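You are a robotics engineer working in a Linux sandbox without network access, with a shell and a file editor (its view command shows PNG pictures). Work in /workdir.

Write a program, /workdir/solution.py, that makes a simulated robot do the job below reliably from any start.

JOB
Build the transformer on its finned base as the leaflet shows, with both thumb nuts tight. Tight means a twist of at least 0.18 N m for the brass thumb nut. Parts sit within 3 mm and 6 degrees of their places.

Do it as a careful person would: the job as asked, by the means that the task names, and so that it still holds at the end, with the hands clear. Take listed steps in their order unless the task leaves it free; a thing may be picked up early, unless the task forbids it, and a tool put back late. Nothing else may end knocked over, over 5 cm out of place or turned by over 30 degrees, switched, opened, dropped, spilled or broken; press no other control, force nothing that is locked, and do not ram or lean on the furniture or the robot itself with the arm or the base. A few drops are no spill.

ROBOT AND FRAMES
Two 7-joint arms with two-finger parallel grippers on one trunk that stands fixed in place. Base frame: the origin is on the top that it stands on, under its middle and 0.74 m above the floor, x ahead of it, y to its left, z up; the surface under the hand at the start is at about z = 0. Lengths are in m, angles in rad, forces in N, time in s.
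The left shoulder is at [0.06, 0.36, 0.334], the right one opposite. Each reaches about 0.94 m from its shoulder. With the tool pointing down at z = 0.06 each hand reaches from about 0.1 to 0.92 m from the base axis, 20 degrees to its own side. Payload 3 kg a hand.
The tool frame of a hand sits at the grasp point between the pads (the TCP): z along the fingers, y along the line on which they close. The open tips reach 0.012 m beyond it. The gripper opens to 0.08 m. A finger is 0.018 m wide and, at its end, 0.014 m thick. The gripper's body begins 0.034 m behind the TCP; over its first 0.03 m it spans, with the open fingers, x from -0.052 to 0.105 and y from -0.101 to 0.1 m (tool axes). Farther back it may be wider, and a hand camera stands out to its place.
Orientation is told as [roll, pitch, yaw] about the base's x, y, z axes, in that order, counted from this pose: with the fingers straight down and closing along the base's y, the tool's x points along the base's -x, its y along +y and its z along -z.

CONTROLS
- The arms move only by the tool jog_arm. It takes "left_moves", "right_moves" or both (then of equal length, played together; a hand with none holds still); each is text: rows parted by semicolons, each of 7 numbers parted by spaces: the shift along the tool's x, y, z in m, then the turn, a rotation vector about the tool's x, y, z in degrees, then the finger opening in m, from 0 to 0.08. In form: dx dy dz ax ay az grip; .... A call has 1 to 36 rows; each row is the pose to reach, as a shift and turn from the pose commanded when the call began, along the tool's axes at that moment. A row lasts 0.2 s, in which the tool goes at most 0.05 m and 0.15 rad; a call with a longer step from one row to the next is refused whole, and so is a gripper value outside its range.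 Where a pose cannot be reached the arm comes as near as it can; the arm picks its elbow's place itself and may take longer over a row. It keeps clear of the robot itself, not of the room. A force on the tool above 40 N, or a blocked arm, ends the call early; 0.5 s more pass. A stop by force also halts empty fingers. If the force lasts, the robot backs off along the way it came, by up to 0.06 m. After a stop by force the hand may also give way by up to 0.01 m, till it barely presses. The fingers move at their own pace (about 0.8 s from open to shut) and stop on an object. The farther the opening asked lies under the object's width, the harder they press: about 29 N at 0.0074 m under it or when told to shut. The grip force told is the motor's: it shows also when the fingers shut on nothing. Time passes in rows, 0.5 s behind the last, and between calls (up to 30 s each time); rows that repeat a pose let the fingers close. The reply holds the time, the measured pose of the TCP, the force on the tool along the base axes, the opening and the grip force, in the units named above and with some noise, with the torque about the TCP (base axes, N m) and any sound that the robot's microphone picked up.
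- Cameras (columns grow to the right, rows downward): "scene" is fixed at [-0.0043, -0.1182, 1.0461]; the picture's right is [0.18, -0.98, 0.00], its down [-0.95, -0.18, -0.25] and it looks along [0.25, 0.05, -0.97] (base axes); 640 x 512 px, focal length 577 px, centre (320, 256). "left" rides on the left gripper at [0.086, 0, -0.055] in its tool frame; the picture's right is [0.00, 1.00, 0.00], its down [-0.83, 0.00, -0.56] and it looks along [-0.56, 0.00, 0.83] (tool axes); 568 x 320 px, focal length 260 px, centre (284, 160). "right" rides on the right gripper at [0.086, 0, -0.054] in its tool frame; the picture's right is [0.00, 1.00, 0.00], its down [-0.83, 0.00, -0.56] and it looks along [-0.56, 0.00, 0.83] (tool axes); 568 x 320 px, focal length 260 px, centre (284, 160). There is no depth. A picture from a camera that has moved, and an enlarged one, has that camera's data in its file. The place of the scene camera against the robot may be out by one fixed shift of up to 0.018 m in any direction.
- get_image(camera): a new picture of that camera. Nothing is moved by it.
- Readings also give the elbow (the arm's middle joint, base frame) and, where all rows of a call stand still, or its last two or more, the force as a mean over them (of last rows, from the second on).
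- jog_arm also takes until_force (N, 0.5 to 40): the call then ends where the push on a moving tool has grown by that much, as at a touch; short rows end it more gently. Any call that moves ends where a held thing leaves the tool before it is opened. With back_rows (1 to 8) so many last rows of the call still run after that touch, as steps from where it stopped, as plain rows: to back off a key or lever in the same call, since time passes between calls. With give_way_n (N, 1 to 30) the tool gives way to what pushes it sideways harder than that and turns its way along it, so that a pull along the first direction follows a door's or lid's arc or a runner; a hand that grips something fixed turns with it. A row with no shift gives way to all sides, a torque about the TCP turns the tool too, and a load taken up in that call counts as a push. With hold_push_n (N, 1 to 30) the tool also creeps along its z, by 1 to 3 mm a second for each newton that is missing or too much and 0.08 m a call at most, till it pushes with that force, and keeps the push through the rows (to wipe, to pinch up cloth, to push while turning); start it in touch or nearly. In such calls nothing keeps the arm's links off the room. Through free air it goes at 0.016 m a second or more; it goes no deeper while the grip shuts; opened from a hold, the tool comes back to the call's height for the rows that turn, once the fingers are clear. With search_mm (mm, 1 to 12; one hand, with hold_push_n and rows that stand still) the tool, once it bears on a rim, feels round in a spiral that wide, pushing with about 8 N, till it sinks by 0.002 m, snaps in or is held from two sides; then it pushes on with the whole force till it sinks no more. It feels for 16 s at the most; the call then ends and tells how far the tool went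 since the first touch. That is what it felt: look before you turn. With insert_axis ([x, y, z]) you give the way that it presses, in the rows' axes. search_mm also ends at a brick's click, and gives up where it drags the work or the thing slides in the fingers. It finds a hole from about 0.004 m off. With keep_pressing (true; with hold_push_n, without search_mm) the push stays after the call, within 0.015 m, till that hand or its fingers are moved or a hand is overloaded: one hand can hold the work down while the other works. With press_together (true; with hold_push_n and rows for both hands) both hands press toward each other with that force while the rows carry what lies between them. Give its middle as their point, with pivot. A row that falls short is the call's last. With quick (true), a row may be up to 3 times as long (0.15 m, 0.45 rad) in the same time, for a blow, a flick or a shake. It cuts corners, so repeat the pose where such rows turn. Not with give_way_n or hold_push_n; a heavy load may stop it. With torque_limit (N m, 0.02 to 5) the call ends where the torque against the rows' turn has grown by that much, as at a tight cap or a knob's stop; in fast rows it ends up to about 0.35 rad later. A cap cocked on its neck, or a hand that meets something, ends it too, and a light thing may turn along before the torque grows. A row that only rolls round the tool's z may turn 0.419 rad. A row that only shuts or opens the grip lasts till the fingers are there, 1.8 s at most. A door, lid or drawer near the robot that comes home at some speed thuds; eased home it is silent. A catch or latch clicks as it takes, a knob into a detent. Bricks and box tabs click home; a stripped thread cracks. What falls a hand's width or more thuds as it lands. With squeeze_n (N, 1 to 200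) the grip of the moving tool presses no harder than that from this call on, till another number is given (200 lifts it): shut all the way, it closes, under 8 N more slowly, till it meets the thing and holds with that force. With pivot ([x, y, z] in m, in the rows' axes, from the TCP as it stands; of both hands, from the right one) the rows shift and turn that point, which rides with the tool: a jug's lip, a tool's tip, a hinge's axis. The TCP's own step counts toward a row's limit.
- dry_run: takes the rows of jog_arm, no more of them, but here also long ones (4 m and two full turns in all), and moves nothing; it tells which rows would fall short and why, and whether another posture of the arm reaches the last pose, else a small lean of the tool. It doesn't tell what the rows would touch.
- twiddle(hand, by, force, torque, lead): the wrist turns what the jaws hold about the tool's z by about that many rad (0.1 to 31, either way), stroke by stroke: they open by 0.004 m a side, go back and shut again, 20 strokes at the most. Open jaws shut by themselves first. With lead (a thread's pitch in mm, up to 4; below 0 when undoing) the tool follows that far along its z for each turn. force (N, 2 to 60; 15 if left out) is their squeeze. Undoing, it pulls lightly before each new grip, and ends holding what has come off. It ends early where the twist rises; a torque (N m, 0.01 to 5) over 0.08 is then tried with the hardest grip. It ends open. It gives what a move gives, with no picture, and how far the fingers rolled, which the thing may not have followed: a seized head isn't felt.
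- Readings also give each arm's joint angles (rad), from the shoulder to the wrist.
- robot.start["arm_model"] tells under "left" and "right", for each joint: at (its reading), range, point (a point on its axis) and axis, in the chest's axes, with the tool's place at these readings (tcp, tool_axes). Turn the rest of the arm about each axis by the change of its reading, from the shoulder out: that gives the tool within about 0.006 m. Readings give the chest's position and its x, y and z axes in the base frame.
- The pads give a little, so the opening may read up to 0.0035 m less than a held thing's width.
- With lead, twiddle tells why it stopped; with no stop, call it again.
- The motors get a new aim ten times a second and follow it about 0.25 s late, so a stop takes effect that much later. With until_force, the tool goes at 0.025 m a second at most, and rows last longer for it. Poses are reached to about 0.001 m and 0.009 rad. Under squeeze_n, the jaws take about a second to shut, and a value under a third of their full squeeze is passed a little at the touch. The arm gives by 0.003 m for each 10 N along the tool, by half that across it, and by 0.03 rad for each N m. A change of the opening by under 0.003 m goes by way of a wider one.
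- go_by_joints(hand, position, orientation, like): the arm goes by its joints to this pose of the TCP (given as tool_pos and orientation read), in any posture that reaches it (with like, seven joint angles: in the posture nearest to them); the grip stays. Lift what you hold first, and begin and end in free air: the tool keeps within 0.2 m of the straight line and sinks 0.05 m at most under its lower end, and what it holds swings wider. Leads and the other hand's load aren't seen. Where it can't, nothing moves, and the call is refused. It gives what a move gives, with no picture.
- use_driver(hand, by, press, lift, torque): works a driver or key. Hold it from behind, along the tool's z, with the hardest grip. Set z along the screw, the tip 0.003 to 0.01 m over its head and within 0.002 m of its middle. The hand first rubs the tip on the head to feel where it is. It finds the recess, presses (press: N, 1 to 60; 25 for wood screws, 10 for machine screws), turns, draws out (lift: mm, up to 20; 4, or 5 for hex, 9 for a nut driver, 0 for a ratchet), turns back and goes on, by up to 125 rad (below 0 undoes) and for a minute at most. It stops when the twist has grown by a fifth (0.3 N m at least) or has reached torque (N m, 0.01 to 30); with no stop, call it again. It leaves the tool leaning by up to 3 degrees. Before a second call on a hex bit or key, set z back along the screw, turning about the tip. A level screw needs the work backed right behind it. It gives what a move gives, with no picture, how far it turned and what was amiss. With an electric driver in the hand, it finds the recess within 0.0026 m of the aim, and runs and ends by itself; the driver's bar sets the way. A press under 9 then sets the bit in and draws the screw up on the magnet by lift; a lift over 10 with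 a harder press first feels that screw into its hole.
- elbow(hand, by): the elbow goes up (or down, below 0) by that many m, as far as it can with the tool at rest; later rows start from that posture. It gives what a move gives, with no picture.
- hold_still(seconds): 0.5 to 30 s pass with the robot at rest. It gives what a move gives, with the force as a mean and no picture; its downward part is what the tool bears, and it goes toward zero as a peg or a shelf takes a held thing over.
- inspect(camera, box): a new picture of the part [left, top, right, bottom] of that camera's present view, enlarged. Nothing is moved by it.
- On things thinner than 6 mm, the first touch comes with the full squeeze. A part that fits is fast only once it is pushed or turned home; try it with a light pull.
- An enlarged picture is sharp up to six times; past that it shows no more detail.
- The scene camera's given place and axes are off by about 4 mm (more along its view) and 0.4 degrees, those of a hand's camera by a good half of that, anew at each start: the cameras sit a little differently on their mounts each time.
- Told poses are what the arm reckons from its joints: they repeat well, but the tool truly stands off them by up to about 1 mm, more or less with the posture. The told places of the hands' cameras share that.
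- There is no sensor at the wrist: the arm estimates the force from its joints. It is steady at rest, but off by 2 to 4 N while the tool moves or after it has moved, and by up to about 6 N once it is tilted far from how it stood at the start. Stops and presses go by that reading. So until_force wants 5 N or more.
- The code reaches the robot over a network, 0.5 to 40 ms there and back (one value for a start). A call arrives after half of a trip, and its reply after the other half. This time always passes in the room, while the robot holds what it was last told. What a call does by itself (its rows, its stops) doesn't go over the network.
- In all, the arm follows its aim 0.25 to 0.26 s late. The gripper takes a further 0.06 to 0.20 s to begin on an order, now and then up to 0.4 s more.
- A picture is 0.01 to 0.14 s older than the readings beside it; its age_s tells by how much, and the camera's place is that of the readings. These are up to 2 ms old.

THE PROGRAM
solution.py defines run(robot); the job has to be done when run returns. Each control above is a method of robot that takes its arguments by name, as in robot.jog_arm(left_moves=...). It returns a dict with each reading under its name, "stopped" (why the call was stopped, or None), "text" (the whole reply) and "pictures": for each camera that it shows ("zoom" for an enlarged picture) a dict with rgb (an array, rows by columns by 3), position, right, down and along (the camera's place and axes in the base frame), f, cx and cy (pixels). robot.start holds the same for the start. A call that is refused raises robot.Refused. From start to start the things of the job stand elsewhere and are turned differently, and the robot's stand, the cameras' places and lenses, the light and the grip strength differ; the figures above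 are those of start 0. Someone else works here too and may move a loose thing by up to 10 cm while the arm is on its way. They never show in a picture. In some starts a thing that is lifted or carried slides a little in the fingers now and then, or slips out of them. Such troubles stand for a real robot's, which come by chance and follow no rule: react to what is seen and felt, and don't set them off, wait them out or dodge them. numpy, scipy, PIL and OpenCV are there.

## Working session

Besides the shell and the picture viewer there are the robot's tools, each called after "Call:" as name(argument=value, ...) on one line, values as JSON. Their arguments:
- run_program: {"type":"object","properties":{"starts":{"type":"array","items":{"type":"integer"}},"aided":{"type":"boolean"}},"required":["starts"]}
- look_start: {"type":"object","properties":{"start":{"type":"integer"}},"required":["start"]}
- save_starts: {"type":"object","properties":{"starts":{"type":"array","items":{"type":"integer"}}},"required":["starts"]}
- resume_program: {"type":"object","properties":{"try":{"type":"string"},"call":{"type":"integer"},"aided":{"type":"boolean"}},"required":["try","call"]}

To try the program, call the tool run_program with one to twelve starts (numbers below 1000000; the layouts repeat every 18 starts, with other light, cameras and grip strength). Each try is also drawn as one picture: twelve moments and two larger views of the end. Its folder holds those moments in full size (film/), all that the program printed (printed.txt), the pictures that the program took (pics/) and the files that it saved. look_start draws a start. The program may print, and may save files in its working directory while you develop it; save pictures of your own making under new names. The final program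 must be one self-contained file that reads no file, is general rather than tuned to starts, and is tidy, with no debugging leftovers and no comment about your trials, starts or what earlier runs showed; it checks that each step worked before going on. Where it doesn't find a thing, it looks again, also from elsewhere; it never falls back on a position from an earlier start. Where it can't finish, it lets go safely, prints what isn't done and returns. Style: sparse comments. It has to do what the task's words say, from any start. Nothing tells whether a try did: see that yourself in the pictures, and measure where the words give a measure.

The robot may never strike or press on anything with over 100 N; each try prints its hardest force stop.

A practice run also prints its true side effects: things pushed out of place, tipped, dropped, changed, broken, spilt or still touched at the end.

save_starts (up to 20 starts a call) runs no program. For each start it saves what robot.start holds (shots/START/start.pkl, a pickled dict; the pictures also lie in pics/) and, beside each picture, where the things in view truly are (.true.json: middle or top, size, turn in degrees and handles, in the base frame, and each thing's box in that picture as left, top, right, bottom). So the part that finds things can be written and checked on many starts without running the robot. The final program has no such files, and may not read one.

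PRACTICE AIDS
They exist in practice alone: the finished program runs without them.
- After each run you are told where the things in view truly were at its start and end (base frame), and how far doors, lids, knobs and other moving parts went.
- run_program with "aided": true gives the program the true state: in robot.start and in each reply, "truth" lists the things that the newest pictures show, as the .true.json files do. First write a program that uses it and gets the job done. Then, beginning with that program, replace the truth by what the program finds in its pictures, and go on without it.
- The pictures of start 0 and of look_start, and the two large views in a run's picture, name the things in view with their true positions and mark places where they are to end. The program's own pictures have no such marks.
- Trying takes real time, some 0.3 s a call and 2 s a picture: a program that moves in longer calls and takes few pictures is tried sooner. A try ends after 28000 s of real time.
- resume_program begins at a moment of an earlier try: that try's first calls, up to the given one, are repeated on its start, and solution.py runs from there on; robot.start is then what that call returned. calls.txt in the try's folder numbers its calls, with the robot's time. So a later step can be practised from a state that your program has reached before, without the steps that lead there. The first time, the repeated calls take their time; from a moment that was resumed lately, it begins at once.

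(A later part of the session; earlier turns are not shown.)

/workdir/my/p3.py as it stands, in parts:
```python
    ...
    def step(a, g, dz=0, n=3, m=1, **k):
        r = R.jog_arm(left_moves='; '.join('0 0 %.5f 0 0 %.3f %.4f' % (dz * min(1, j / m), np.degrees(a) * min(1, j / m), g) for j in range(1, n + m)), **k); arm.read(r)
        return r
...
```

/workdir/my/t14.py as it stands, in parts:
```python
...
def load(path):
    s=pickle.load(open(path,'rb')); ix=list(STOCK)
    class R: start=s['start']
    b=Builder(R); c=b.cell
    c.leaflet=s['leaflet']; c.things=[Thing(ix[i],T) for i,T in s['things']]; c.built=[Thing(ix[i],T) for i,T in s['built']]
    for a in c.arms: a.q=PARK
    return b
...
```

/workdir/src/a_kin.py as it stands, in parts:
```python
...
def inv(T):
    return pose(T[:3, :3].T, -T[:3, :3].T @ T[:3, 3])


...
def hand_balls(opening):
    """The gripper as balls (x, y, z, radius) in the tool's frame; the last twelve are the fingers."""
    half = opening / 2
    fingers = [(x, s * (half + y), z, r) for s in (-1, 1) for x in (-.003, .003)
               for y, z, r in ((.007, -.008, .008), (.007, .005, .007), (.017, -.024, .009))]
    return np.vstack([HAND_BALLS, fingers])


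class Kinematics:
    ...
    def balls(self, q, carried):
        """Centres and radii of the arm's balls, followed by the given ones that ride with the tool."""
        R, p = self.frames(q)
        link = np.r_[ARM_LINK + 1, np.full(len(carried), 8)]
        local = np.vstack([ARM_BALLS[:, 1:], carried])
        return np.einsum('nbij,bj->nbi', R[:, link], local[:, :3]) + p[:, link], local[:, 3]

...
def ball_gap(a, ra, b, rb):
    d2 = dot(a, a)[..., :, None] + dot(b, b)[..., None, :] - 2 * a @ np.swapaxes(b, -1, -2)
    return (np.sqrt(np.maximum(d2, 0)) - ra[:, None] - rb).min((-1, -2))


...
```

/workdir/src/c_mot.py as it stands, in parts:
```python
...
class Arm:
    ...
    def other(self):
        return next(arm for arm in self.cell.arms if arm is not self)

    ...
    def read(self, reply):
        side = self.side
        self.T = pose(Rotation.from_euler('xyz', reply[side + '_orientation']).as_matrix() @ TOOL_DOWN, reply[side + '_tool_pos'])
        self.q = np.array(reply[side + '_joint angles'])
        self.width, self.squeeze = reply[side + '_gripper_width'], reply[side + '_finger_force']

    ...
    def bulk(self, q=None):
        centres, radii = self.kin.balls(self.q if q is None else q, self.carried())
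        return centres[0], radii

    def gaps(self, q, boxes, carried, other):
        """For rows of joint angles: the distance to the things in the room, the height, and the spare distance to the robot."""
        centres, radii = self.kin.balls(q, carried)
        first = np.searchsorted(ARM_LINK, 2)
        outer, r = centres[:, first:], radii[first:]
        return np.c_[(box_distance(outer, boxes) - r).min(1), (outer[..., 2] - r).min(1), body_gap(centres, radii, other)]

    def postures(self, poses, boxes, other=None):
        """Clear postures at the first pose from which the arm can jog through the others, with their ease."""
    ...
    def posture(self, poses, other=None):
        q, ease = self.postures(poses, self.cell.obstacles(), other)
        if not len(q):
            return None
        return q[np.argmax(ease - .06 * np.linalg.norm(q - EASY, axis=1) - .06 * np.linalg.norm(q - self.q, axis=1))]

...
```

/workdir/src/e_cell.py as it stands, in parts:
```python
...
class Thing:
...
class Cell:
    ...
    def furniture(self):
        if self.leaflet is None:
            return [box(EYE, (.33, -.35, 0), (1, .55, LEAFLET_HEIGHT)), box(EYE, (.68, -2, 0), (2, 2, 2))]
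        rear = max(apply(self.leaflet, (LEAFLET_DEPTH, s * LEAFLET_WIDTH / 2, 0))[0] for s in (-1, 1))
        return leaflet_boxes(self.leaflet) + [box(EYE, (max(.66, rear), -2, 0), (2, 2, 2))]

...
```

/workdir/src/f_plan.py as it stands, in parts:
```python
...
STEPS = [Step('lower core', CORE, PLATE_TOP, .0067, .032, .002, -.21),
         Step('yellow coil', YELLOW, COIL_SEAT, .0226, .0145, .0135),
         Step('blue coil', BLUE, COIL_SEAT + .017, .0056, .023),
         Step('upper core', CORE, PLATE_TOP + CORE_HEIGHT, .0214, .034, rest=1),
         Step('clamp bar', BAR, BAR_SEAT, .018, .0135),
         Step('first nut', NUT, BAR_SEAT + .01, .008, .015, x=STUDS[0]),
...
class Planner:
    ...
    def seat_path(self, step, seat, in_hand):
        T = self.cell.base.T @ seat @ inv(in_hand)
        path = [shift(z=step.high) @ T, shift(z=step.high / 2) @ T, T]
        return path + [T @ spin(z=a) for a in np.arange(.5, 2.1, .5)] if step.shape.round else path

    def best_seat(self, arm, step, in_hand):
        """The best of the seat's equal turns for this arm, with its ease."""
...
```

Call:
run_program(starts=[19,23,35,24,25,26,27,29,30,31,33,34])

```text
start 19: the program ran to its end; ended at 581 s after 486 calls; force stops 1, the hardest at 40 N; side effects: none; picture: runs/036_start19/film.png
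truly, at the start (base frame, m): 
truly, at the end (base frame, m): transformer base middle [0.159, -0.112, 0.055], turned -81.0 degrees; ferrite core middle [0.159, -0.112, 0.042], turned 100.0 degrees; wound coil middle [0.159, -0.112, 0.044], turned -80.0 degrees; wound coil middle [0.159, -0.112, 0.066], turned 101.0 degrees; ferrite core middle [0.159, -0.113, 0.075], turned 100.0 degrees; clamp bar middle [0.158, -0.112, 0.096], turned -80.0 degrees; brass thumb nut middle [0.167, -0.158, 0.109], turned 145.0 degrees; brass thumb nut middle [0.151, -0.066, 0.109], turned -113.0 degrees
yellow coil: the yellow coil is not where it was
second nut: the left arm was stopped: stopped in row 6 (left hand): the force on the tool changed by as much as was asked; the commanded pose now lies on the row's line, as far along as the tool got
The transformer is built and both nuts are tight.

start 23: the program ran to its end; ended at 49 s after 54 calls; force stops 0; side effects: none; picture: runs/036_start23/film.png
truly, at the start (base frame, m): 
truly, at the end (base frame, m): 
lower core: its seat is out of reach
lower core: its seat is out of reach
lower core: its seat is out of reach
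lower core: its seat is out of reach
lower core: its seat is out of reach
lower core: its seat is out of reach
lower core: its seat is out of reach
lower core: its seat is out of reach
lower core: its seat is out of reach
Stopped because it took too many tries. Not done: seat the lower core, seat the yellow coil, seat the blue coil, seat the upper core, seat the clamp bar, put on the first nut, tighten the second nut, tighten the first nut.

start 35: the program ran to its end; ended at 343 s after 217 calls; force stops 0; side effects: none; picture: runs/036_start35/film.png
truly, at the start (base frame, m): 
truly, at the end (base frame, m): transformer base middle [0.263, 0.057, 0.055], turned 14.0 degrees; ferrite core middle [0.264, 0.057, 0.042], turned -166.0 degrees; wound coil middle [0.263, 0.058, 0.045], turned 14.0 degrees; wound coil middle [0.264, 0.057, 0.067], turned 14.0 degrees; ferrite core middle [0.264, 0.057, 0.075], turned -166.0 degrees; clamp bar middle [0.115, -0.25, 0.005], turned -9.0 degrees; brass thumb nut middle [0.21, -0.111, 0.008], turned 25.0 degrees; brass thumb nut middle [0.315, -0.225, 0.008], turned 12.0 degrees
clamp bar: no way to take hold of it
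clamp bar: no way to take hold of it
clamp bar: no way to take hold of it
clamp bar: no way to take hold of it
clamp bar: no way to take hold of it
clamp bar: no way to take hold of it
clamp bar: no way to take hold of it
clamp bar: no way to take hold of it
clamp bar: no way to take hold of it
Stopped because it took too many tries. Not done: seat the clamp bar, put on the first nut, tighten the second nut, tighten the first nut.

start 24: the program ran to its end; ended at 687 s after 548 calls; force stops 0; side effects: none; picture: runs/036_start24/film.png
truly, at the start (base frame, m): transformer base middle [0.259, 0.139, 0.055], turned -84.0 degrees; ferrite core middle [0.349, -0.004, 0.016], turned 116.0 degrees; wound coil middle [0.148, 0.137, 0.009], turned 117.0 degrees; wound coil middle [0.126, 0.231, 0.014], turned -68.0 degrees; ferrite core middle [0.307, -0.179, 0.016], turned -90.0 degrees; clamp bar middle [0.137, -0.158, 0.005], turned 87.0 degrees; brass thumb nut middle [0.262, -0.013, 0.008], turned 81.0 degrees; brass thumb nut middle [0.379, -0.263, 0.008], turned 130.0 degrees; leaflet middle [0.508, 0.027, 0.133], turned -89.0 degrees
truly, at the end (base frame, m): transformer base middle [0.263, 0.14, 0.055], turned -89.0 degrees; ferrite core middle [0.264, 0.14, 0.042], turned -89.0 degrees; wound coil middle [0.264, 0.14, 0.044], turned -88.0 degrees; wound coil middle [0.264, 0.14, 0.066], turned 92.0 degrees; ferrite core middle [0.264, 0.14, 0.075], turned 91.0 degrees; clamp bar middle [0.264, 0.14, 0.096], turned -89.0 degrees; brass thumb nut middle [0.264, 0.093, 0.109], turned 85.0 degrees; brass thumb nut middle [0.263, 0.187, 0.109], turned 93.0 degrees
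lower core: the core is not where it was
blue coil: the right arm was stopped: stopped in row 8 (right hand): the held thing left the tool; the commanded pose is now the measured one
The transformer is built and both nuts are tight.

start 25: the program ran to its end; ended at 568 s after 373 calls; force stops 1, the hardest at 40 N; side effects: none; picture: runs/036_start25/film.png
truly, at the start (base frame, m): transformer base middle [0.192, 0.068, 0.055], turned -160.0 degrees; ferrite core middle [0.227, -0.058, 0.016], turned 4.0 degrees; wound coil middle [0.223, 0.236, 0.009], turned 144.0 degrees; wound coil middle [0.006, 0.099, 0.014], turned -123.0 degrees; ferrite core middle [0.141, -0.087, 0.016], turned -106.0 degrees; clamp bar middle [0.051, -0.164, 0.005], turned 103.0 degrees; brass thumb nut middle [0.296, -0.455, 0.008], turned -110.0 degrees; leaflet middle [0.46, 0.042, 0.133], turned -97.0 degrees
truly, at the end (base frame, m): transformer base middle [0.192, 0.068, 0.055], turned -160.0 degrees; ferrite core middle [0.192, 0.068, 0.042], turned -160.0 degrees; wound coil middle [0.192, 0.068, 0.045], turned -160.0 degrees; wound coil middle [0.192, 0.068, 0.067], turned -160.0 degrees; ferrite core middle [0.192, 0.068, 0.075], turned -160.0 degrees; clamp bar middle [0.199, -0.1, 0.005], turned -167.0 degrees; brass thumb nut middle [0.425, -0.212, 0.008], turned -67.0 degrees; brass thumb nut middle [0.296, -0.455, 0.008], turned -110.0 degrees
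lower core: the core is not where it was
lower core: the right arm was stopped: stopped in row 7 (right hand): the held thing left the tool; the commanded pose is now the measured one
blue coil: the right arm fell short
blue coil: the right arm fell short
blue coil: the left arm fell short
blue coil: the left arm fell short
blue coil: the left arm fell short
blue coil: the left arm fell short
blue coil: no way to take hold of it
blue coil: the right arm fell short
clamp bar: no way to take hold of it
clamp bar: no way to take hold of it
clamp bar: no way to take hold of it
clamp bar: no way to take hold of it
clamp bar: no way to take hold of it
clamp bar: no way to take hold of it
clamp bar: no way to take hold of it
clamp bar: no way to take hold of it
clamp bar: no way to take hold of it
Stopped because it took too many tries. Not done: seat the clamp bar, put on the first nut, tighten the second nut, tighten the first nut.

start 26: the program ran to its end; ended at 621 s after 482 calls; force stops 0; side effects: none; picture: runs/036_start26/film.png
truly, at the start (base frame, m): transformer base middle [0.336, 0.168, 0.055], turned 125.0 degrees; ferrite core middle [0.342, 0.478, 0.016], turned -122.0 degrees; wound coil middle [0.375, 0.326, 0.009], turned 18.0 degrees; wound coil middle [0.256, 0.353, 0.014], turned 36.0 degrees; ferrite core middle [0.294, -0.023, 0.016], turned -105.0 degrees; clamp bar middle [0.184, 0.017, 0.005], turned 84.0 degrees; brass thumb nut middle [0.358, -0.163, 0.008], turned 101.0 degrees; brass thumb nut middle [0.329, 0.046, 0.008], turned 159.0 degrees; leaflet middle [0.555, 0.213, 0.133], turned -87.0 degrees
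truly, at the end (base frame, m): transformer base middle [0.336, 0.17, 0.055], turned 120.0 degrees; ferrite core middle [0.336, 0.17, 0.042], turned 120.0 degrees; wound coil middle [0.336, 0.171, 0.044], turned 121.0 degrees; wound coil middle [0.337, 0.17, 0.066], turned 121.0 degrees; ferrite core middle [0.337, 0.17, 0.075], turned -60.0 degrees; clamp bar middle [0.336, 0.17, 0.096], turned -60.0 degrees; brass thumb nut middle [0.36, 0.129, 0.109], turned 25.0 degrees; brass thumb nut middle [0.312, 0.211, 0.109], turned 118.0 degrees
The transformer is built and both nuts are tight.

start 27: the program ran to its end; ended at 527 s after 439 calls; force stops 0; side effects: none; picture: runs/036_start27/film.png
truly, at the start (base frame, m): transformer base middle [0.192, -0.089, 0.055], turned 155.0 degrees; ferrite core middle [0.336, 0.029, 0.016], turned 64.0 degrees; wound coil middle [0.341, 0.125, 0.009], turned -38.0 degrees; wound coil middle [0.452, 0.344, 0.014], turned -73.0 degrees; ferrite core middle [0.32, -0.18, 0.016], turned -82.0 degrees; clamp bar middle [0.303, -0.266, 0.005], turned -159.0 degrees; brass thumb nut middle [0.423, -0.016, 0.008], turned -18.0 degrees; brass thumb nut middle [0.369, -0.055, 0.008], turned 134.0 degrees; leaflet middle [0.584, 0.025, 0.133], turned -98.0 degrees
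truly, at the end (base frame, m): transformer base middle [0.19, -0.088, 0.055], turned 142.0 degrees; ferrite core middle [0.189, -0.088, 0.042], turned -39.0 degrees; wound coil middle [0.189, -0.088, 0.044], turned 142.0 degrees; wound coil middle [0.19, -0.089, 0.066], turned -39.0 degrees; ferrite core middle [0.19, -0.089, 0.075], turned 141.0 degrees; clamp bar middle [0.19, -0.089, 0.096], turned 142.0 degrees; brass thumb nut middle [0.153, -0.059, 0.109], turned 93.0 degrees; brass thumb nut middle [0.227, -0.117, 0.109], turned 71.0 degrees
The transformer is built and both nuts are tight.

start 29: the program ran to its end; ended at 574 s after 464 calls; force stops 0; side effects: none; picture: runs/036_start29/film.png
truly, at the start (base frame, m): transformer base middle [0.31, 0.02, 0.055], turned 159.0 degrees; ferrite core middle [0.37, 0.136, 0.016], turned -51.0 degrees; wound coil middle [0.283, 0.203, 0.009], turned 89.0 degrees; wound coil middle [0.175, 0.086, 0.014], turned -25.0 degrees; ferrite core middle [0.314, -0.122, 0.016], turned -112.0 degrees; clamp bar middle [0.08, -0.154, 0.005], turned -107.0 degrees; brass thumb nut middle [0.245, -0.246, 0.008], turned 131.0 degrees; brass thumb nut middle [0.329, -0.219, 0.008], turned 22.0 degrees; leaflet middle [0.528, 0.132, 0.133], turned -92.0 degrees
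truly, at the end (base frame, m): transformer base middle [0.309, 0.025, 0.055], turned 149.0 degrees; ferrite core middle [0.309, 0.025, 0.042], turned 149.0 degrees; wound coil middle [0.309, 0.025, 0.044], turned -30.0 degrees; wound coil middle [0.309, 0.025, 0.066], turned 150.0 degrees; ferrite core middle [0.309, 0.025, 0.075], turned 149.0 degrees; clamp bar middle [0.309, 0.024, 0.096], turned 149.0 degrees; brass thumb nut middle [0.268, 0.049, 0.109], turned 135.0 degrees; brass thumb nut middle [0.349, 0.001, 0.109], turned -38.0 degrees
The transformer is built and both nuts are tight.

start 30: the program ran to its end; ended at 729 s after 525 calls; force stops 0; side effects: none; picture: runs/036_start30/film.png
truly, at the start (base frame, m): transformer base middle [0.358, 0.022, 0.055], turned 97.0 degrees; ferrite core middle [0.252, -0.048, 0.016], turned -97.0 degrees; wound coil middle [0.299, 0.179, 0.009], turned -58.0 degrees; wound coil middle [0.244, 0.315, 0.014], turned -139.0 degrees; ferrite core middle [0.315, -0.182, 0.016], turned -116.0 degrees; clamp bar middle [0.303, -0.262, 0.005], turned -3.0 degrees; brass thumb nut middle [0.509, -0.195, 0.008], turned -13.0 degrees; brass thumb nut middle [0.356, -0.105, 0.008], turned -29.0 degrees; leaflet middle [0.568, 0.071, 0.133], turned -87.0 degrees
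truly, at the end (base frame, m): transformer base middle [0.357, 0.022, 0.055], turned 97.0 degrees; ferrite core middle [0.356, 0.021, 0.042], turned 97.0 degrees; wound coil middle [0.357, 0.022, 0.045], turned 97.0 degrees; wound coil middle [0.356, 0.021, 0.067], turned -83.0 degrees; ferrite core middle [0.357, 0.021, 0.075], turned 97.0 degrees; clamp bar middle [0.357, 0.021, 0.096], turned -83.0 degrees; brass thumb nut middle [0.351, 0.068, 0.114], turned 102.0 degrees; brass thumb nut middle [0.362, -0.025, 0.11], turned 172.0 degrees
blue coil: the right arm was stopped: stopped in row 8 (right hand): the held thing left the tool; the commanded pose is now the measured one
solution.py:1760: UserWarning: Gimbal lock detected. Setting third angle to zero since it is not possible to uniquely determine all angles.
  if after: _p('<<', name, after(self, r, *a), 'cpu %.1f' % (_time.process_time() - t))
upper core: the core is not seen in the grip
upper core: the core is not seen in the grip
second nut: the nut does not go down
second nut: the nut does not go down
second nut: the nut does not go down
second nut: the nut does not go down
second nut: the nut does not go down
second nut: the nut does not go down
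second nut: the nut does not go down
second nut: the nut does not go down
second nut: the nut does not go down
Stopped because it took too many tries. Not done: tighten the second nut, tighten the first nut.

start 31: the program ran to its end; ended at 598 s after 501 calls; force stops 0; side effects: none; picture: runs/036_start31/film.png
truly, at the start (base frame, m): transformer base middle [0.269, 0.035, 0.055], turned -121.0 degrees; ferrite core middle [0.185, 0.174, 0.016], turned 130.0 degrees; wound coil middle [0.325, 0.291, 0.009], turned -141.0 degrees; wound coil middle [0.309, 0.388, 0.014], turned -39.0 degrees; ferrite core middle [0.406, -0.179, 0.016], turned -65.0 degrees; clamp bar middle [0.133, -0.238, 0.005], turned -155.0 degrees; brass thumb nut middle [0.178, -0.102, 0.008], turned -78.0 degrees; brass thumb nut middle [0.385, -0.029, 0.008], turned -81.0 degrees; leaflet middle [0.561, 0.153, 0.133], turned -84.0 degrees
truly, at the end (base frame, m): transformer base middle [0.271, 0.034, 0.055], turned -127.0 degrees; ferrite core middle [0.271, 0.034, 0.042], turned 53.0 degrees; wound coil middle [0.271, 0.034, 0.044], turned -126.0 degrees; wound coil middle [0.271, 0.033, 0.066], turned 53.0 degrees; ferrite core middle [0.271, 0.033, 0.075], turned 52.0 degrees; clamp bar middle [0.272, 0.034, 0.096], turned 53.0 degrees; brass thumb nut middle [0.299, 0.071, 0.109], turned 100.0 degrees; brass thumb nut middle [0.243, -0.004, 0.109], turned 1.0 degrees
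lower core: the core is not where it was
The transformer is built and both nuts are tight.

start 33: the program ran to its end; ended at 489 s after 336 calls; force stops 0; side effects: none; picture: runs/036_start33/film.png
truly, at the start (base frame, m): transformer base middle [0.24, -0.013, 0.055], turned -91.0 degrees; ferrite core middle [0.116, 0.129, 0.016], turned -100.0 degrees; wound coil middle [0.22, 0.263, 0.009], turned 139.0 degrees; wound coil middle [0.511, 0.241, 0.014], turned 30.0 degrees; ferrite core middle [0.393, -0.208, 0.016], turned -108.0 degrees; clamp bar middle [0.292, -0.177, 0.005], turned 119.0 degrees; brass thumb nut middle [0.415, -0.049, 0.008], turned 51.0 degrees; brass thumb nut middle [0.181, -0.249, 0.008], turned -90.0 degrees; leaflet middle [0.59, -0.04, 0.133], turned -85.0 degrees
truly, at the end (base frame, m): transformer base middle [0.241, -0.011, 0.055], turned -92.0 degrees; ferrite core middle [0.241, -0.011, 0.042], turned 88.0 degrees; wound coil middle [0.242, -0.01, 0.045], turned 88.0 degrees; wound coil middle [0.242, -0.01, 0.067], turned 88.0 degrees; ferrite core middle [0.242, -0.01, 0.075], turned -92.0 degrees; clamp bar middle [0.242, -0.012, 0.096], turned 88.0 degrees; brass thumb nut middle [0.243, 0.036, 0.11], turned 86.0 degrees; brass thumb nut middle [0.181, -0.249, 0.008], turned -90.0 degrees
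yellow coil: the yellow coil is not where it was
second nut: no way to take hold of it
second nut: no way to take hold of it
second nut: no way to take hold of it
second nut: no way to take hold of it
second nut: no way to take hold of it
second nut: no way to take hold of it
second nut: no way to take hold of it
second nut: no way to take hold of it
second nut: no way to take hold of it
Stopped because it took too many tries. Not done: tighten the second nut, tighten the first nut.

start 34: the program ran to its end; ended at 267 s after 208 calls; force stops 0; side effects: none; picture: runs/036_start34/film.png
truly, at the start (base frame, m): transformer base middle [0.283, 0.102, 0.055], turned -123.0 degrees; ferrite core middle [0.342, 0.244, 0.016], turned -111.0 degrees; wound coil middle [0.153, 0.148, 0.009], turned -56.0 degrees; wound coil middle [0.348, 0.382, 0.014], turned 44.0 degrees; ferrite core middle [0.332, -0.138, 0.016], turned -68.0 degrees; clamp bar middle [0.206, -0.216, 0.005], turned 115.0 degrees; brass thumb nut middle [0.473, -0.197, 0.008], turned -16.0 degrees; brass thumb nut middle [0.218, -0.078, 0.008], turned -49.0 degrees; leaflet middle [0.595, 0.08, 0.133], turned -95.0 degrees
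truly, at the end (base frame, m): transformer base middle [0.283, 0.102, 0.055], turned -124.0 degrees; ferrite core middle [0.282, 0.102, 0.042], turned -124.0 degrees; wound coil middle [0.282, 0.102, 0.045], turned -124.0 degrees; wound coil middle [0.283, 0.101, 0.067], turned -124.0 degrees; ferrite core middle [0.282, 0.101, 0.075], turned 56.0 degrees; clamp bar middle [0.32, -0.3, 0.005], turned -20.0 degrees; brass thumb nut middle [0.473, -0.197, 0.008], turned -16.0 degrees; brass thumb nut middle [0.218, -0.078, 0.008], turned -49.0 degrees
clamp bar: the left arm was stopped: stopped in row 6 (left hand): the force on the tool changed by as much as was asked; the commanded pose now lies on the row's line, as far along as the tool got
clamp bar: the left arm was stopped: stopped in row 6 (left hand): the force on the tool changed by as much as was asked; the commanded pose now lies on the row's line, as far along as the tool got
clamp bar: no way to take hold of it
clamp bar: no way to take hold of it
clamp bar: no way to take hold of it
clamp bar: no way to take hold of it
clamp bar: no way to take hold of it
clamp bar: no way to take hold of it
clamp bar: no way to take hold of it
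Stopped because it took too many tries. Not done: seat the clamp bar, put on the first nut, tighten the second nut, tighten the first nut.
```

```bash
cd /workdir; awk '/STATE state4/{f=1} f' runs/036_start34/dev.txt | cut -c1-250 | head -70
```

```text
[149 190s] STATE state4 149
[149 190s] >> plan clamp bar
[149 190s] << plan ('left', '[206.3 -210.5 0.2|-0.0 0.0 114.8]', 'tool', '[206.3 -210.5 14.3|0.0 -25.8 -65.2]', 0.14, 1.06, ('[320.0 -300.0 0.0|-0.0 0.0 24.8]', 'tool', '[320.0 -300.0 14.1|0.0 -25.8 -155.2]')) cpu 1.4
[149 190s] >> pick 
[153 196s]   recognise#67 clamp bar [ 206. -210.    5.] [205.7 -216.5 -0.5|-0.0 0.1 115.0]
[153 196s]   fit#68 refit clamp bar share 0.98 n 200 d [-5.3 3.0 -0.5|-0.0 0.1 0.2] 
[154 198s] left jog_arm move<pick  p [ 198.2 -202.1   44.8] err [-1.1 0.6 -0.2|-0.1 -0.1 -0.0] w 43.9 ff 0.0 F [-2.2 -2.8  0.9]  
[155 198s]   fit#69 refit clamp bar share 0.90 n 150 d [0.7 0.2 0.0|-0.0 -0.2 0.0] 
[156 199s] left jog_arm move<pick  p [ 202.3 -208.8   30.7] err [0.3 0.1 0.4|0.4 0.2 -0.1] w 43.9 ff 0.1 F [-1.5 -2.7  1.9]  
[157 201s] left jog_arm pick<g {'until_force': 8} p [ 205.7 -215.8   15.2] err [0.4 0.2 1.1|-0.4 0.2 -0.1] w 43.9 ff 0.1 F [-2.5 -2.5  0.4] stopped in row 6 (left hand): the force on the tool changed by as much as was asked; the commanded pose now li
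[157 201s] !! pick the left arm was stopped: stopped in row 6 (left hand): the force on the tool changed by as much as was asked; the commanded pose now lies on the row's line, as far along as the tool got
[157 201s] >> recover clamp bar 
[158 202s] left jog_arm set_grip<recover  p [ 205.7 -215.7   15.3] err [0.0 0.1 0.1|0.0 0.0 0.0] w 55.9 ff 0.0 F [-2.6 -2.9  0.3]  
[159 204s] left jog_arm recover<g  p [ 182.5 -163.3  159. ] err [0.3 0.1 0.0|0.0 0.0 0.0] w 55.9 ff 0.1 F [-1.9 -3.1  1.8]  
[160 204s] >> plan clamp bar
[160 204s] << plan ('left', '[205.3 -216.0 0.0|0.0 0.0 115.0]', 'tool', '[205.3 -216.0 14.3|0.0 31.5 115.0]', 0.14, 0.87, ('[320.0 -300.0 0.0|0.0 0.0 25.0]', 'tool', '[320.0 -300.0 14.3|0.0 31.5 25.0]')) cpu 1.8
[160 204s] >> pick 
[165 215s]   recognise#70 clamp bar [ 205. -216.    5.] [205.9 -216.5 -1.9|-0.0 0.1 115.0]
[165 215s]   fit#71 refit clamp bar share 0.99 n 180 d [-0.7 -0.4 -1.9|-0.0 0.1 -0.0] 
[166 217s] left jog_arm move<pick  p [ 198.  -199.3   42.5] err [-0.2 0.6 0.3|0.0 0.0 0.1] w 43.9 ff 0.2 F [-1.2 -3.   2.1]  
[167 217s]   fit#72 refit clamp bar share 0.75 n 170 d [0.8 0.3 -1.0|0.0 -0.0 -0.1] 
[168 218s] left jog_arm move<pick  p [ 201.6 -207.4   28.6] err [0.2 -0.1 -0.1|-0.0 -0.0 0.2] w 43.9 ff 0.0 F [-2.3 -2.8  2.9]  
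[169 220s] left jog_arm pick<g {'until_force': 8} p [ 205.1 -215.    15.2] err [-0.3 0.9 1.9|0.1 0.0 -0.3] w 43.9 ff 0.1 F [-1.5 -2.3  1.9] stopped in row 6 (left hand): the force on the tool changed by as much as was asked; the commanded pose now li
[169 220s] !! pick the left arm was stopped: stopped in row 6 (left hand): the force on the tool changed by as much as was asked; the commanded pose now lies on the row's line, as far along as the tool got
[169 220s] >> recover clamp bar 
[170 221s] left jog_arm set_grip<recover  p [ 205.2 -215.    15.2] err [0.1 0.0 0.0|-0.1 -0.0 0.0] w 55.9 ff 0.1 F [-0.9 -2.5  1.9]  
[171 223s] left jog_arm recover<g  p [ 176.7 -152.7  154. ] err [0.2 -0.3 0.2|0.0 0.0 -0.1] w 55.9 ff 0.0 F [-1.8 -2.7  0.7]  
[172 223s] >> plan clamp bar
[172 223s] << plan ('left', '[205.4 -215.9 -1.0|0.0 -0.0 114.9]', 'tool', '[185.2 -172.3 13.5|0.0 0.0 114.9]', 0.14, 0.6, ('[320.0 -300.0 0.0|0.0 -0.0 -20.1]', 'tool', '[365.1 -316.5 14.5|0.0 0.0 -20.1]')) cpu 1.2
[172 223s] >> pick 
[175 226s]   recognise#73 clamp bar [ 205. -216.    4.] [205.1 -214.8 -3.3|-0.0 -0.0 114.9]
[175 226s]   fit#74 refit clamp bar share 1.00 n 120 d [1.1 -0.2 -3.4|-0.0 -0.0 0.0] 
[176 228s] left jog_arm move<pick  p [ 185.2 -170.6   45.8] err [0.3 0.6 -0.3|0.4 0.0 0.0] w 43.9 ff 0.2 F [-0.3 -2.5  1.5]  
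[177 228s]   fit#75 refit clamp bar share 0.90 n 124 d [0.5 0.0 -2.1|-0.0 -0.2 0.0] 
[178 230s] left jog_arm move<pick  p [ 184.7 -171.1   29.7] err [0.1 -0.3 -0.7|-0.0 -0.3 -0.1] w 43.9 ff 0.1 F [-1.4 -1.4  1.2]  
[179 231s] left jog_arm pick<g {'until_force': 8} p [ 184.  -170.7   12.5] err [-0.6 0.1 0.1|-0.3 0.1 -0.1] w 43.9 ff 0.1 F [-0.7 -0.6  1. ]  
[180 233s] left jog_arm set_grip<grab {'squeeze_n': 200} p [ 183.9 -170.5   12.3] err [-0.1 0.2 -0.2|0.0 0.0 0.0] w 19.8 ff 25.4 F [-0.3 -1.   1.4]  
[181 235s] left jog_arm pick<g  p [ 184.8 -170.6  153.2] err [0.6 -0.8 0.9|0.2 0.3 0.1] w 19.8 ff 24.7 F [-1.4 -0.5 -1.8]  
[182 235s]   fit#76 check_load clamp bar share 0.99 n 104 d [-2.0 -0.4 1.3|-0.0 -1.4 0.2] 
[182 235s] >> lay_down 
[185 242s]   fit#77 check_load clamp bar share 0.95 n 106 d [-0.0 -0.0 1.1|-0.0 1.6 0.0] 
[186 244s] left jog_arm move<lay_down  p [ 367.2 -317.4   25. ] err [-0.1 -0.2 0.5|-0.0 -0.1 0.1] w 19.8 ff 24.9 F [-1.6 -1.2 -0.5]  
[187 246s] left jog_arm lay_down<g {'until_force': 6} p [ 367.2 -317.4   12.4] err [0.0 0.0 0.4|0.1 0.2 0.1] w 19.8 ff 24.3 F [-2.3 -0.9  2.5]  
[188 247s] left jog_arm set_grip<let_go  p [ 367.4 -317.3   12.2] err [0.2 0.1 -0.2|0.0 0.0 0.0] w 33.6 ff 0.1 F [-1.6  0.3  4.2]  
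[189 249s] left jog_arm lay_down<g  p [ 367.2 -316.5  161.8] err [-0.1 1.1 -0.4|0.0 0.0 0.0] w 33.8 ff 0.0 F [-1.5 -1.7 -1. ]  
[190 249s]   recognise#78 clamp bar [ 320. -300.    5.] [321.1 -300.3 -3.4|0.0 0.0 160.2]
[190 249s]   fit#79 refit clamp bar share 0.99 n 118 d [1.1 0.1 -3.5|-0.0 0.0 0.3] 
[190 249s] >> plan clamp bar
[190 249s] !! plan no way to take hold of it
[190 249s] >> recover clamp bar 
[191 251s] left jog_arm set_grip<recover  p [ 367.  -316.6  161.7] err [-0.2 -0.1 -0.1|0.0 0.0 0.0] w 45.8 ff 0.0 F [-1.7 -1.4 -1.2]  
[192 251s] >> plan clamp bar
[192 251s] !! plan no way to take hold of it
[192 251s] >> recover clamp bar 
[193 252s] left jog_arm set_grip<recover  p [ 367.  -316.6  161.7] err [0.0 0.0 0.0|0.0 0.0 0.0] w 57.8 ff 0.0 F [-1.9 -1.4 -1. ]  
[194 252s] >> plan clamp bar
[194 252s] !! plan no way to take hold of it
[194 252s] >> recover clamp bar 
[195 253s] left jog_arm set_grip<recover  p [ 367.1 -316.6  161.7] err [0.1 0.0 0.0|0.0 0.0 0.0] w 69.7 ff 0.1 F [-1.8 -1.2 -1.2]  
[196 253s] >> plan clamp bar
[196 253s] !! plan no way to take hold of it
[196 253s] >> recover clamp bar 
[197 254s] left jog_arm set_grip<recover  p [ 367.  -316.6  161.7] err [-0.1 0.0 0.0|0.0 0.0 0.0] w 79.8 ff 0.1 F [-1.6 -1.  -0.9]  
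[198 254s] >> plan clamp bar
[198 254s] !! plan no way to take hold of it
[198 254s] >> recover clamp bar 
[199 256s] left jog_arm set_grip<recover  p [ 367.1 -316.6  161.7] err [0.1 0.0 0.0|0.0 0.0 0.0] w 79.8 ff 0.1 F [-1.5 -0.7 -0.9]  
[200 256s] >> plan clamp bar
[200 256s] !! plan no way to take hold of it
[200 256s] >> recover clamp bar 
```

```bash
cd /workdir && awk '/STATE state6/{f=1} f' runs/036_start30/dev.txt | grep -v "fit#.*refit" | cut -c1-200 | head -50
```

```text
[393 564s] STATE state6 393
[393 564s] >> plan second nut
[393 564s] << plan ('left', '[510.6 -195.3 0.0|0.0 0.0 0.0]', 'tool', '[510.6 -195.3 15.0|0.0 0.0 30.0]', 0.14, 2.72, None) cpu 0.8
[393 564s] >> pick 
[397 572s]   recognise#164 nut [ 511. -195.    8.] [508.6 -195.9 -0.2|-0.0 0.0 0.0]
[398 574s] left jog_arm move<pick  p [ 508.5 -195.9   50.1] err [-0.1 -0.0 0.3|0.1 -0.1 -0.1] w 49.5 ff 0.2 F [-0.2  1.8 -0.6]  
[400 575s] left jog_arm move<pick  p [ 509.3 -195.3   33.3] err [0.6 0.3 0.2|0.1 -0.1 -0.0] w 49.5 ff 0.0 F [ 0.4 -0.9  0.5]  
[401 577s] left jog_arm pick<g {'until_force': 8} p [ 508.2 -195.9   14.4] err [-0.5 -0.3 -0.7|0.1 -0.1 -0.1] w 49.5 ff 0.0 F [ 0.9 -0.5  0. ]  
[402 578s] left jog_arm set_grip<grab {'squeeze_n': 200} p [ 508.2 -195.9   14.4] err [0.0 0.0 0.0|0.0 0.0 0.0] w 25.0 ff 22.6 F [ 0.7 -0.2  0.2]  
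[403 580s] left jog_arm pick<g  p [ 508.9 -195.5  154.9] err [0.9 0.5 0.5|0.0 0.0 0.0] w 25.0 ff 22.5 F [-0.9 -1.  -2.2]  
[404 580s]   fit#167 check_load nut share 0.99 n 85 d [0.1 -0.1 0.1|0.1 0.3 0.0] 
[404 580s] >> insert left second nut
[410 586s]   fit#169 check_load nut share 0.98 n 85 d [-0.2 -0.2 0.1|-0.1 0.1 -0.0] 
[411 588s] left jog_arm move<line_up  p [352.5  67.4 134. ] err [0.6 -1.2 -0.2|0.0 0.2 -0.0] w 25.0 ff 22.8 F [-0.5  0.7  0.1]  
[412 588s]   fit#171 check_load nut share 0.98 n 85 d [-0.1 0.0 0.0|-0.0 0.1 -0.0] 
[413 589s] left jog_arm move<line_up  p [350.6  69.3 131.7] err [-0.9 0.7 -0.0|-0.0 -0.4 -0.1] w 25.0 ff 22.5 F [ 1.2  0.6 -0.1]  
[414 589s]   fit#173 check_load nut share 0.96 n 85 d [0.0 0.0 -0.0|0.1 0.0 0.0] 
[415 591s] left jog_arm insert<g {'until_force': 6} p [351.1  68.6 121. ] err [-0.3 -0.2 3.3|0.2 0.2 -0.1] w 25.0 ff 22.7 F [ 0.5  0.8 -0.1] stopped in row 8 (left hand): the force on the tool changed
[416 593s] left jog_arm insert<g {'hold_push_n': np.float64(7.566666666666666), 'give_way_n': 2} p [351.1  68.6 120.9] err [0.0 0.0 -0.1|-0.1 0.1 -0.0] w 25.0 ff 22.8 F [-0.3  0.2  6.7]  
[417 593s]   fit#175 check_load nut share 0.98 n 84 d [-0.1 -0.0 0.0|0.3 0.2 0.0] 
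[417 593s] LEFT [5.26 5.26 5.28 5.28 5.13 5.13 5.15 5.15]
[418 596s] left jog_arm set_in<advance  p [351.1  68.3 120.5] err [0.0 -0.3 -0.5|0.7 -0.4 -160.4] w 25.0 ff 22.9 F [ 1.2 -1.2  4.2]  
[419 597s] left jog_arm set_grip<let_go  p [351.1  68.3 120.4] err [0.0 0.0 -0.1|0.0 0.0 0.0] w 39.0 ff 0.0 F [ 1.4  0.9 -0.1]  
[420 598s] left jog_arm move<set_in  p [350.   69.7 120.3] err [-0.9 1.0 -2.1|0.2 -0.2 -0.1] w 39.0 ff 0.1 F [ 2.1  1.2 -1. ]  
[421 599s] left jog_arm move<set_in  p [351.1  68.5 122.9] err [0.2 -0.2 0.5|-0.1 0.3 -0.1] w 39.0 ff 0.0 F [ 1.4  1.5 -1.5]  
[421 599s] >> hand_at second nut
[421 599s] >> run_down left second nut 
[422 602s] left jog_arm g<tighten  p [350.9  68.5 122.9] err [-0.0 -0.2 0.5|-0.0 -0.3 -78.7] w 39.0 ff 0.1 F [1.2 0.9 0.3]  
[423 602s]   fit#177 locate nut share 0.92 n 93 d [-0.1 -0.2 0.8|0.1 -0.5 -0.0] 
[423 602s]   fit#178 locate nut share 0.92 n 93 d [-0.1 -0.2 2.3|0.1 -0.5 -0.0] 
[423 602s] NUT [-0.1 -0.2 5.6|0.1 -0.5 -0.0]
[424 603s] left jog_arm move<run_down  p [351.4  67.8 121.6] err [-0.2 -0.3 0.0|0.1 0.3 -0.4] w 39.0 ff 0.1 F [0.3 1.8 0.8]  
[424 603s] !! run_down the nut does not go down
[424 603s] >> recover second nut 
[425 604s] left jog_arm set_grip<recover  p [351.3  67.8 121.5] err [-0.1 0.0 -0.1|0.0 0.0 0.0] w 51.1 ff 0.1 F [0.  1.5 0.8]  
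[426 606s] left jog_arm recover<g  p [351.3  68.3 170.2] err [0.0 0.5 0.2|0.0 0.0 0.0] w 51.1 ff 0.1 F [-0.2  0.4 -1.6]  
[427 606s] >> hand_at second nut
[430 612s]   fit#180 locate nut share 0.90 n 89 d [0.0 -0.2 -0.1|0.1 0.1 0.0] 
[430 612s]   fit#181 locate nut share 0.90 n 89 d [0.4 -0.2 1.6|-0.0 -0.2 0.0] 
[431 612s]   fit#183 locate nut share 0.92 n 89 d [0.1 -0.3 -0.1|0.1 -0.0 -0.0] 
[431 612s]   fit#184 locate nut share 0.93 n 89 d [0.1 -0.3 1.3|0.1 -0.0 -0.0] 
[431 612s] NUT [0.1 -0.3 5.4|0.1 -0.0 -0.0]
[432 613s] left jog_arm move<hand_at  p [351.   67.  141.5] err [-0.4 -1.0 0.2|0.1 -0.1 0.2] w 46.0 ff 0.0 F [-1.2  0.4  0.4]  
[433 615s] left jog_arm hand_at<g {'until_force': 8} p [351.4  68.3 121.7] err [0.0 0.3 0.4|-0.2 0.4 -0.1] w 46.0 ff 0.0 F [ 1.3  1.5 -0.3]  
[433 615s] >> run_down left second nut 
[434 617s] left jog_arm g<tighten  p [351.3  68.5 121.3] err [-0.1 0.5 -0.0|0.4 -0.2 177.6] w 46.0 ff 0.1 F [ 0.7  0.  -0.3]  
[435 617s]   fit#186 locate nut share 0.99 n 89 d [0.2 0.1 0.5|-0.1 0.2 -0.0] 
[435 617s]   fit#187 locate nut share 0.99 n 89 d [0.2 0.1 2.0|-0.0 0.2 -0.0] 
[435 617s] NUT [0.2 0.1 5.9|-0.1 0.2 -0.0]
[436 619s] left jog_arm move<run_down  p [351.6  68.8 121.3] err [0.3 -0.2 0.0|0.4 0.0 -0.1] w 46.0 ff 0.0 F [0.8 1.1 0.2]  
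```

```bash
cd /workdir && python3 - <<'EOF'
s=open('my/t14.py').read()
s=s.replace("c.built=[Thing(ix[i],T) for i,T in s['built']]","c.built={STEPS[i]:Thing(STEPS[i].shape,T) for i,T in s['built']}")
open('my/t14.py','w').write(s)
EOF
cat > my/t17.py <<'EOF'
exec(open('my/t14.py').read().split("if __name__")[0])
b=load('runs/036_start30/state6.pkl'); c=b.cell; arm=c.arms[0]; step=STEPS[6]
seat,e=b.planner.best_seat(arm,step,inv(step.grasp)); path=b.planner.seat_path(step,seat,inv(step.grasp))
q0=arm.posture(path); qs=arm.kin.postures(path[2]); q=qs[np.abs(qs-q0).max(1).argmin()]; print(q)
Q=np.tile(q,(28,1)); Q[:,6]=np.linspace(arm.kin.low[6]+.2,arm.kin.high[6]-.2,28)
print(np.c_[Q[:,6],arm.gaps(Q,c.furniture(),hand_balls(.04),arm.other.bulk())].T)
cen,r=arm.kin.balls(Q,hand_balls(.04)); print(ball_gap(cen[:,6:],r[6:],*arm.other.bulk())-.047)
print(c.leaflet)
EOF
OMP_NUM_THREADS=1 python3 my/t17.py; grep -n "!!\|<< plan\|TEXT" runs/036_start25/dev.txt | cut -c1-330 | head -60
```

```text
[-0.843 -0.484  1.77   2.621  0.902  0.621 -1.304]
[[-3.448 -3.251 -3.053 -2.856 -2.659 -2.462 -2.264 -2.067 -1.87  -1.673 -1.476 -1.278 -1.081 -0.884 -0.687 -0.49  -0.292 -0.095  0.102  0.299  0.496  0.694  0.891  1.088  1.285  1.483  1.68   1.877]
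 [ 0.101  0.094  0.091  0.091  0.094  0.099  0.108  0.115  0.107  0.101  0.098  0.098  0.101  0.106  0.114  0.123  0.135  0.142  0.142  0.142  0.142  0.135  0.124  0.114  0.106  0.101  0.098  0.098]
 [ 0.104  0.104  0.104  0.104  0.104  0.104  0.104  0.104  0.104  0.104  0.104  0.104  0.104  0.104  0.104  0.104  0.104  0.104  0.104  0.104  0.104  0.104  0.104  0.104  0.104  0.104  0.104  0.104]
 [ 0.047  0.047  0.047  0.047  0.047  0.047  0.047  0.047  0.047  0.047  0.047  0.047  0.047  0.047  0.047  0.047  0.047  0.047  0.047  0.047  0.047  0.047  0.047  0.047  0.047  0.047  0.047  0.047]]
[0.193 0.193 0.193 0.193 0.193 0.193 0.193 0.193 0.193 0.193 0.193 0.193 0.193 0.193 0.193 0.193 0.193 0.193 0.193 0.193 0.193 0.193 0.193 0.193 0.193 0.193 0.193 0.193]
[[ 0.999 -0.052  0.     0.474]
 [ 0.052  0.999  0.     0.065]
 [ 0.     0.     1.     0.   ]
 [ 0.     0.     0.     1.   ]]
18:[27 21s] << plan ('right', '[227.4 -60.6 0.0|-0.0 0.0 3.9]', 'tool', '[229.4 -60.5 32.0|0.0 -12.0 -176.1]', 0.14, 3.51, None) cpu 0.1
26:[43 50s] << plan ('right', '[227.4 -60.6 0.0|-0.0 0.0 3.9]', 'tool', '[229.4 -60.5 32.0|0.0 -12.0 -176.1]', 0.14, 3.51, None) cpu 0.1
33:[51 57s] !! pick the core is not where it was
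39:[59 67s] << plan ('right', '[304.2 -33.5 0.0|-0.0 -0.0 5.8]', 'tool', '[302.2 -33.7 32.0|-0.0 -12.0 5.8]', 0.14, 3.36, None) cpu 0.0
49:[70 82s] TEXT time: 82.1 | right joints allow a turn about the tool's z of: [0.524, -5.411] | stopped in row 7 (right hand): the held thing left the tool; the commanded pose is now the measured one
50:[70 82s] !! pick the right arm was stopped: stopped in row 7 (right hand): the held thing left the tool; the commanded pose is now the measured one
56:[74 85s] << plan ('right', '[302.9 -34.6 0.0|0.0 -0.0 4.3]', 'tool', '[302.9 -34.6 22.5|0.0 0.0 4.3]', 0.14, 2.19, ('[520.0 -350.0 0.0|0.0 -0.0 4.3]', 'tool', '[520.0 -350.0 22.5|0.0 0.0 4.3]')) cpu 1.2
76:[92 109s] << plan ('right', '[518.8 -349.5 -0.0|0.0 0.0 4.4]', 'tool', '[516.8 -349.7 32.0|0.0 -12.0 4.4]', 0.14, 3.51, None) cpu 0.1
108:[118 143s] << plan ('right', '[222.8 233.6 0.1|-0.0 0.0 143.7]', 'tool', '[233.7 225.6 14.6|-0.0 0.0 143.7]', 0.14, 2.58, None) cpu 0.1
151:[149 179s] << plan ('right', '[6.6 96.3 0.0|0.0 0.0 57.0]', 'tool', '[12.4 105.1 17.0|-0.0 -14.3 -123.0]', 0.06, 1.02, ('[280.0 -250.0 0.0|0.0 0.0 12.0]', 'tool', '[290.3 -247.8 17.0|-0.0 -14.3 -168.0]')) cpu 3.5
162:[157 198s] !! pick the right arm fell short
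166:[159 199s] << plan ('right', '[6.6 96.3 0.0|0.0 0.0 57.0]', 'tool', '[3.9 92.1 17.0|-0.0 -25.8 -123.0]', 0.06, 0.56, ('[280.0 -250.0 0.0|0.0 0.0 -33.0]', 'tool', '[275.8 -247.3 17.0|-0.0 -25.8 147.0]')) cpu 3.6
171:[161 206s] !! pick the right arm fell short
175:[163 206s] << plan ('left', '[6.6 96.3 0.0|0.0 0.0 57.0]', 'tool', '[12.4 105.1 17.0|-0.0 0.0 -123.0]', 0.06, 0.49, ('[280.0 -250.0 0.0|0.0 0.0 57.0]', 'tool', '[285.8 -241.1 17.0|-0.0 0.0 -123.0]')) cpu 3.8
188:[194 264s] << plan ('left', '[6.6 96.3 0.0|0.0 0.0 57.0]', 'tool', '[12.4 105.1 17.0|-0.0 0.0 -123.0]', 0.06, 0.64, ('[280.0 -250.0 0.0|0.0 0.0 57.0]', 'tool', '[285.8 -241.1 17.0|-0.0 0.0 -123.0]')) cpu 3.7
195:[203 288s] !! pick the left arm fell short
200:[206 289s] << plan ('left', '[6.6 96.3 0.0|0.0 0.0 57.0]', 'tool', '[-6.1 104.6 17.0|0.0 43.0 147.0]', 0.06, 0.37, ('[280.0 -250.0 0.0|0.0 0.0 12.0]', 'tool', '[276.8 -235.1 17.0|0.0 43.0 102.0]')) cpu 5.1
206:[212 324s] !! pick the left arm fell short
210:[214 325s] << plan ('left', '[6.6 96.3 0.0|0.0 0.0 57.0]', 'tool', '[6.6 96.3 17.0|0.0 51.6 147.0]', 0.06, 0.33, ('[280.0 300.0 0.0|0.0 0.0 -33.0]', 'tool', '[280.0 300.0 17.0|0.0 51.6 57.0]')) cpu 5.1
215:[216 341s] !! pick the left arm fell short
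219:[218 342s] << plan ('right', '[6.6 96.3 0.0|0.0 0.0 57.0]', 'tool', '[2.4 99.0 17.0|0.0 43.0 147.0]', 0.14, 0.25, ('[280.0 250.0 0.0|0.0 0.0 147.0]', 'tool', '[277.3 245.8 17.0|0.0 43.0 -123.0]')) cpu 3.8
226:[222 352s] !! pick the left arm fell short
230:[224 352s] !! plan no way to take hold of it
234:[226 360s] << plan ('right', '[6.6 96.3 0.0|0.0 0.0 57.0]', 'tool', '[12.4 105.1 17.0|-0.0 -14.3 -123.0]', 0.06, 0.87, ('[280.0 -250.0 0.0|0.0 0.0 12.0]', 'tool', '[290.3 -247.8 17.0|-0.0 -14.3 -168.0]')) cpu 3.7
255:[254 437s] !! lay_down the right arm fell short
277:[271 460s] << plan ('right', '[141.0 -89.6 32.6|-180.0 -0.0 74.4]', 'tool', '[141.0 -89.6 34.1|-0.0 0.0 -105.6]', 0.1, 2.47, None) cpu 0.1
333:[316 512s] << plan ('left', '[51.8 -166.0 0.1|-0.0 -0.0 103.4]', 'tool', '[53.0 -170.9 13.5|0.0 0.0 -76.6]', 0.06, 0.64, ('[200.0 -100.0 0.0|-0.0 -0.0 -166.6]', 'tool', '[204.9 -98.8 13.4|0.0 0.0 13.4]')) cpu 2.3
349:[337 545s] TEXT time: 544.9 | left joints allow a turn about the tool's z of: [5.934, -1.222] | stops so far: 1, the hardest at 40 N | stopped in row 1 (left hand): the force on the tool passed its limit at 40 N (the readings are from after the stop); the commanded pose is now the measured one
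354:[339 547s] !! plan no way to take hold of it
358:[341 549s] !! plan no way to take hold of it
362:[343 550s] !! plan no way to take hold of it
366:[345 551s] !! plan no way to take hold of it
370:[347 553s] !! plan no way to take hold of it
374:[349 554s] !! plan no way to take hold of it
378:[351 555s] !! plan no way to take hold of it
382:[353 556s] !! plan no way to take hold of it
386:[355 557s] !! plan no way to take hold of it
```

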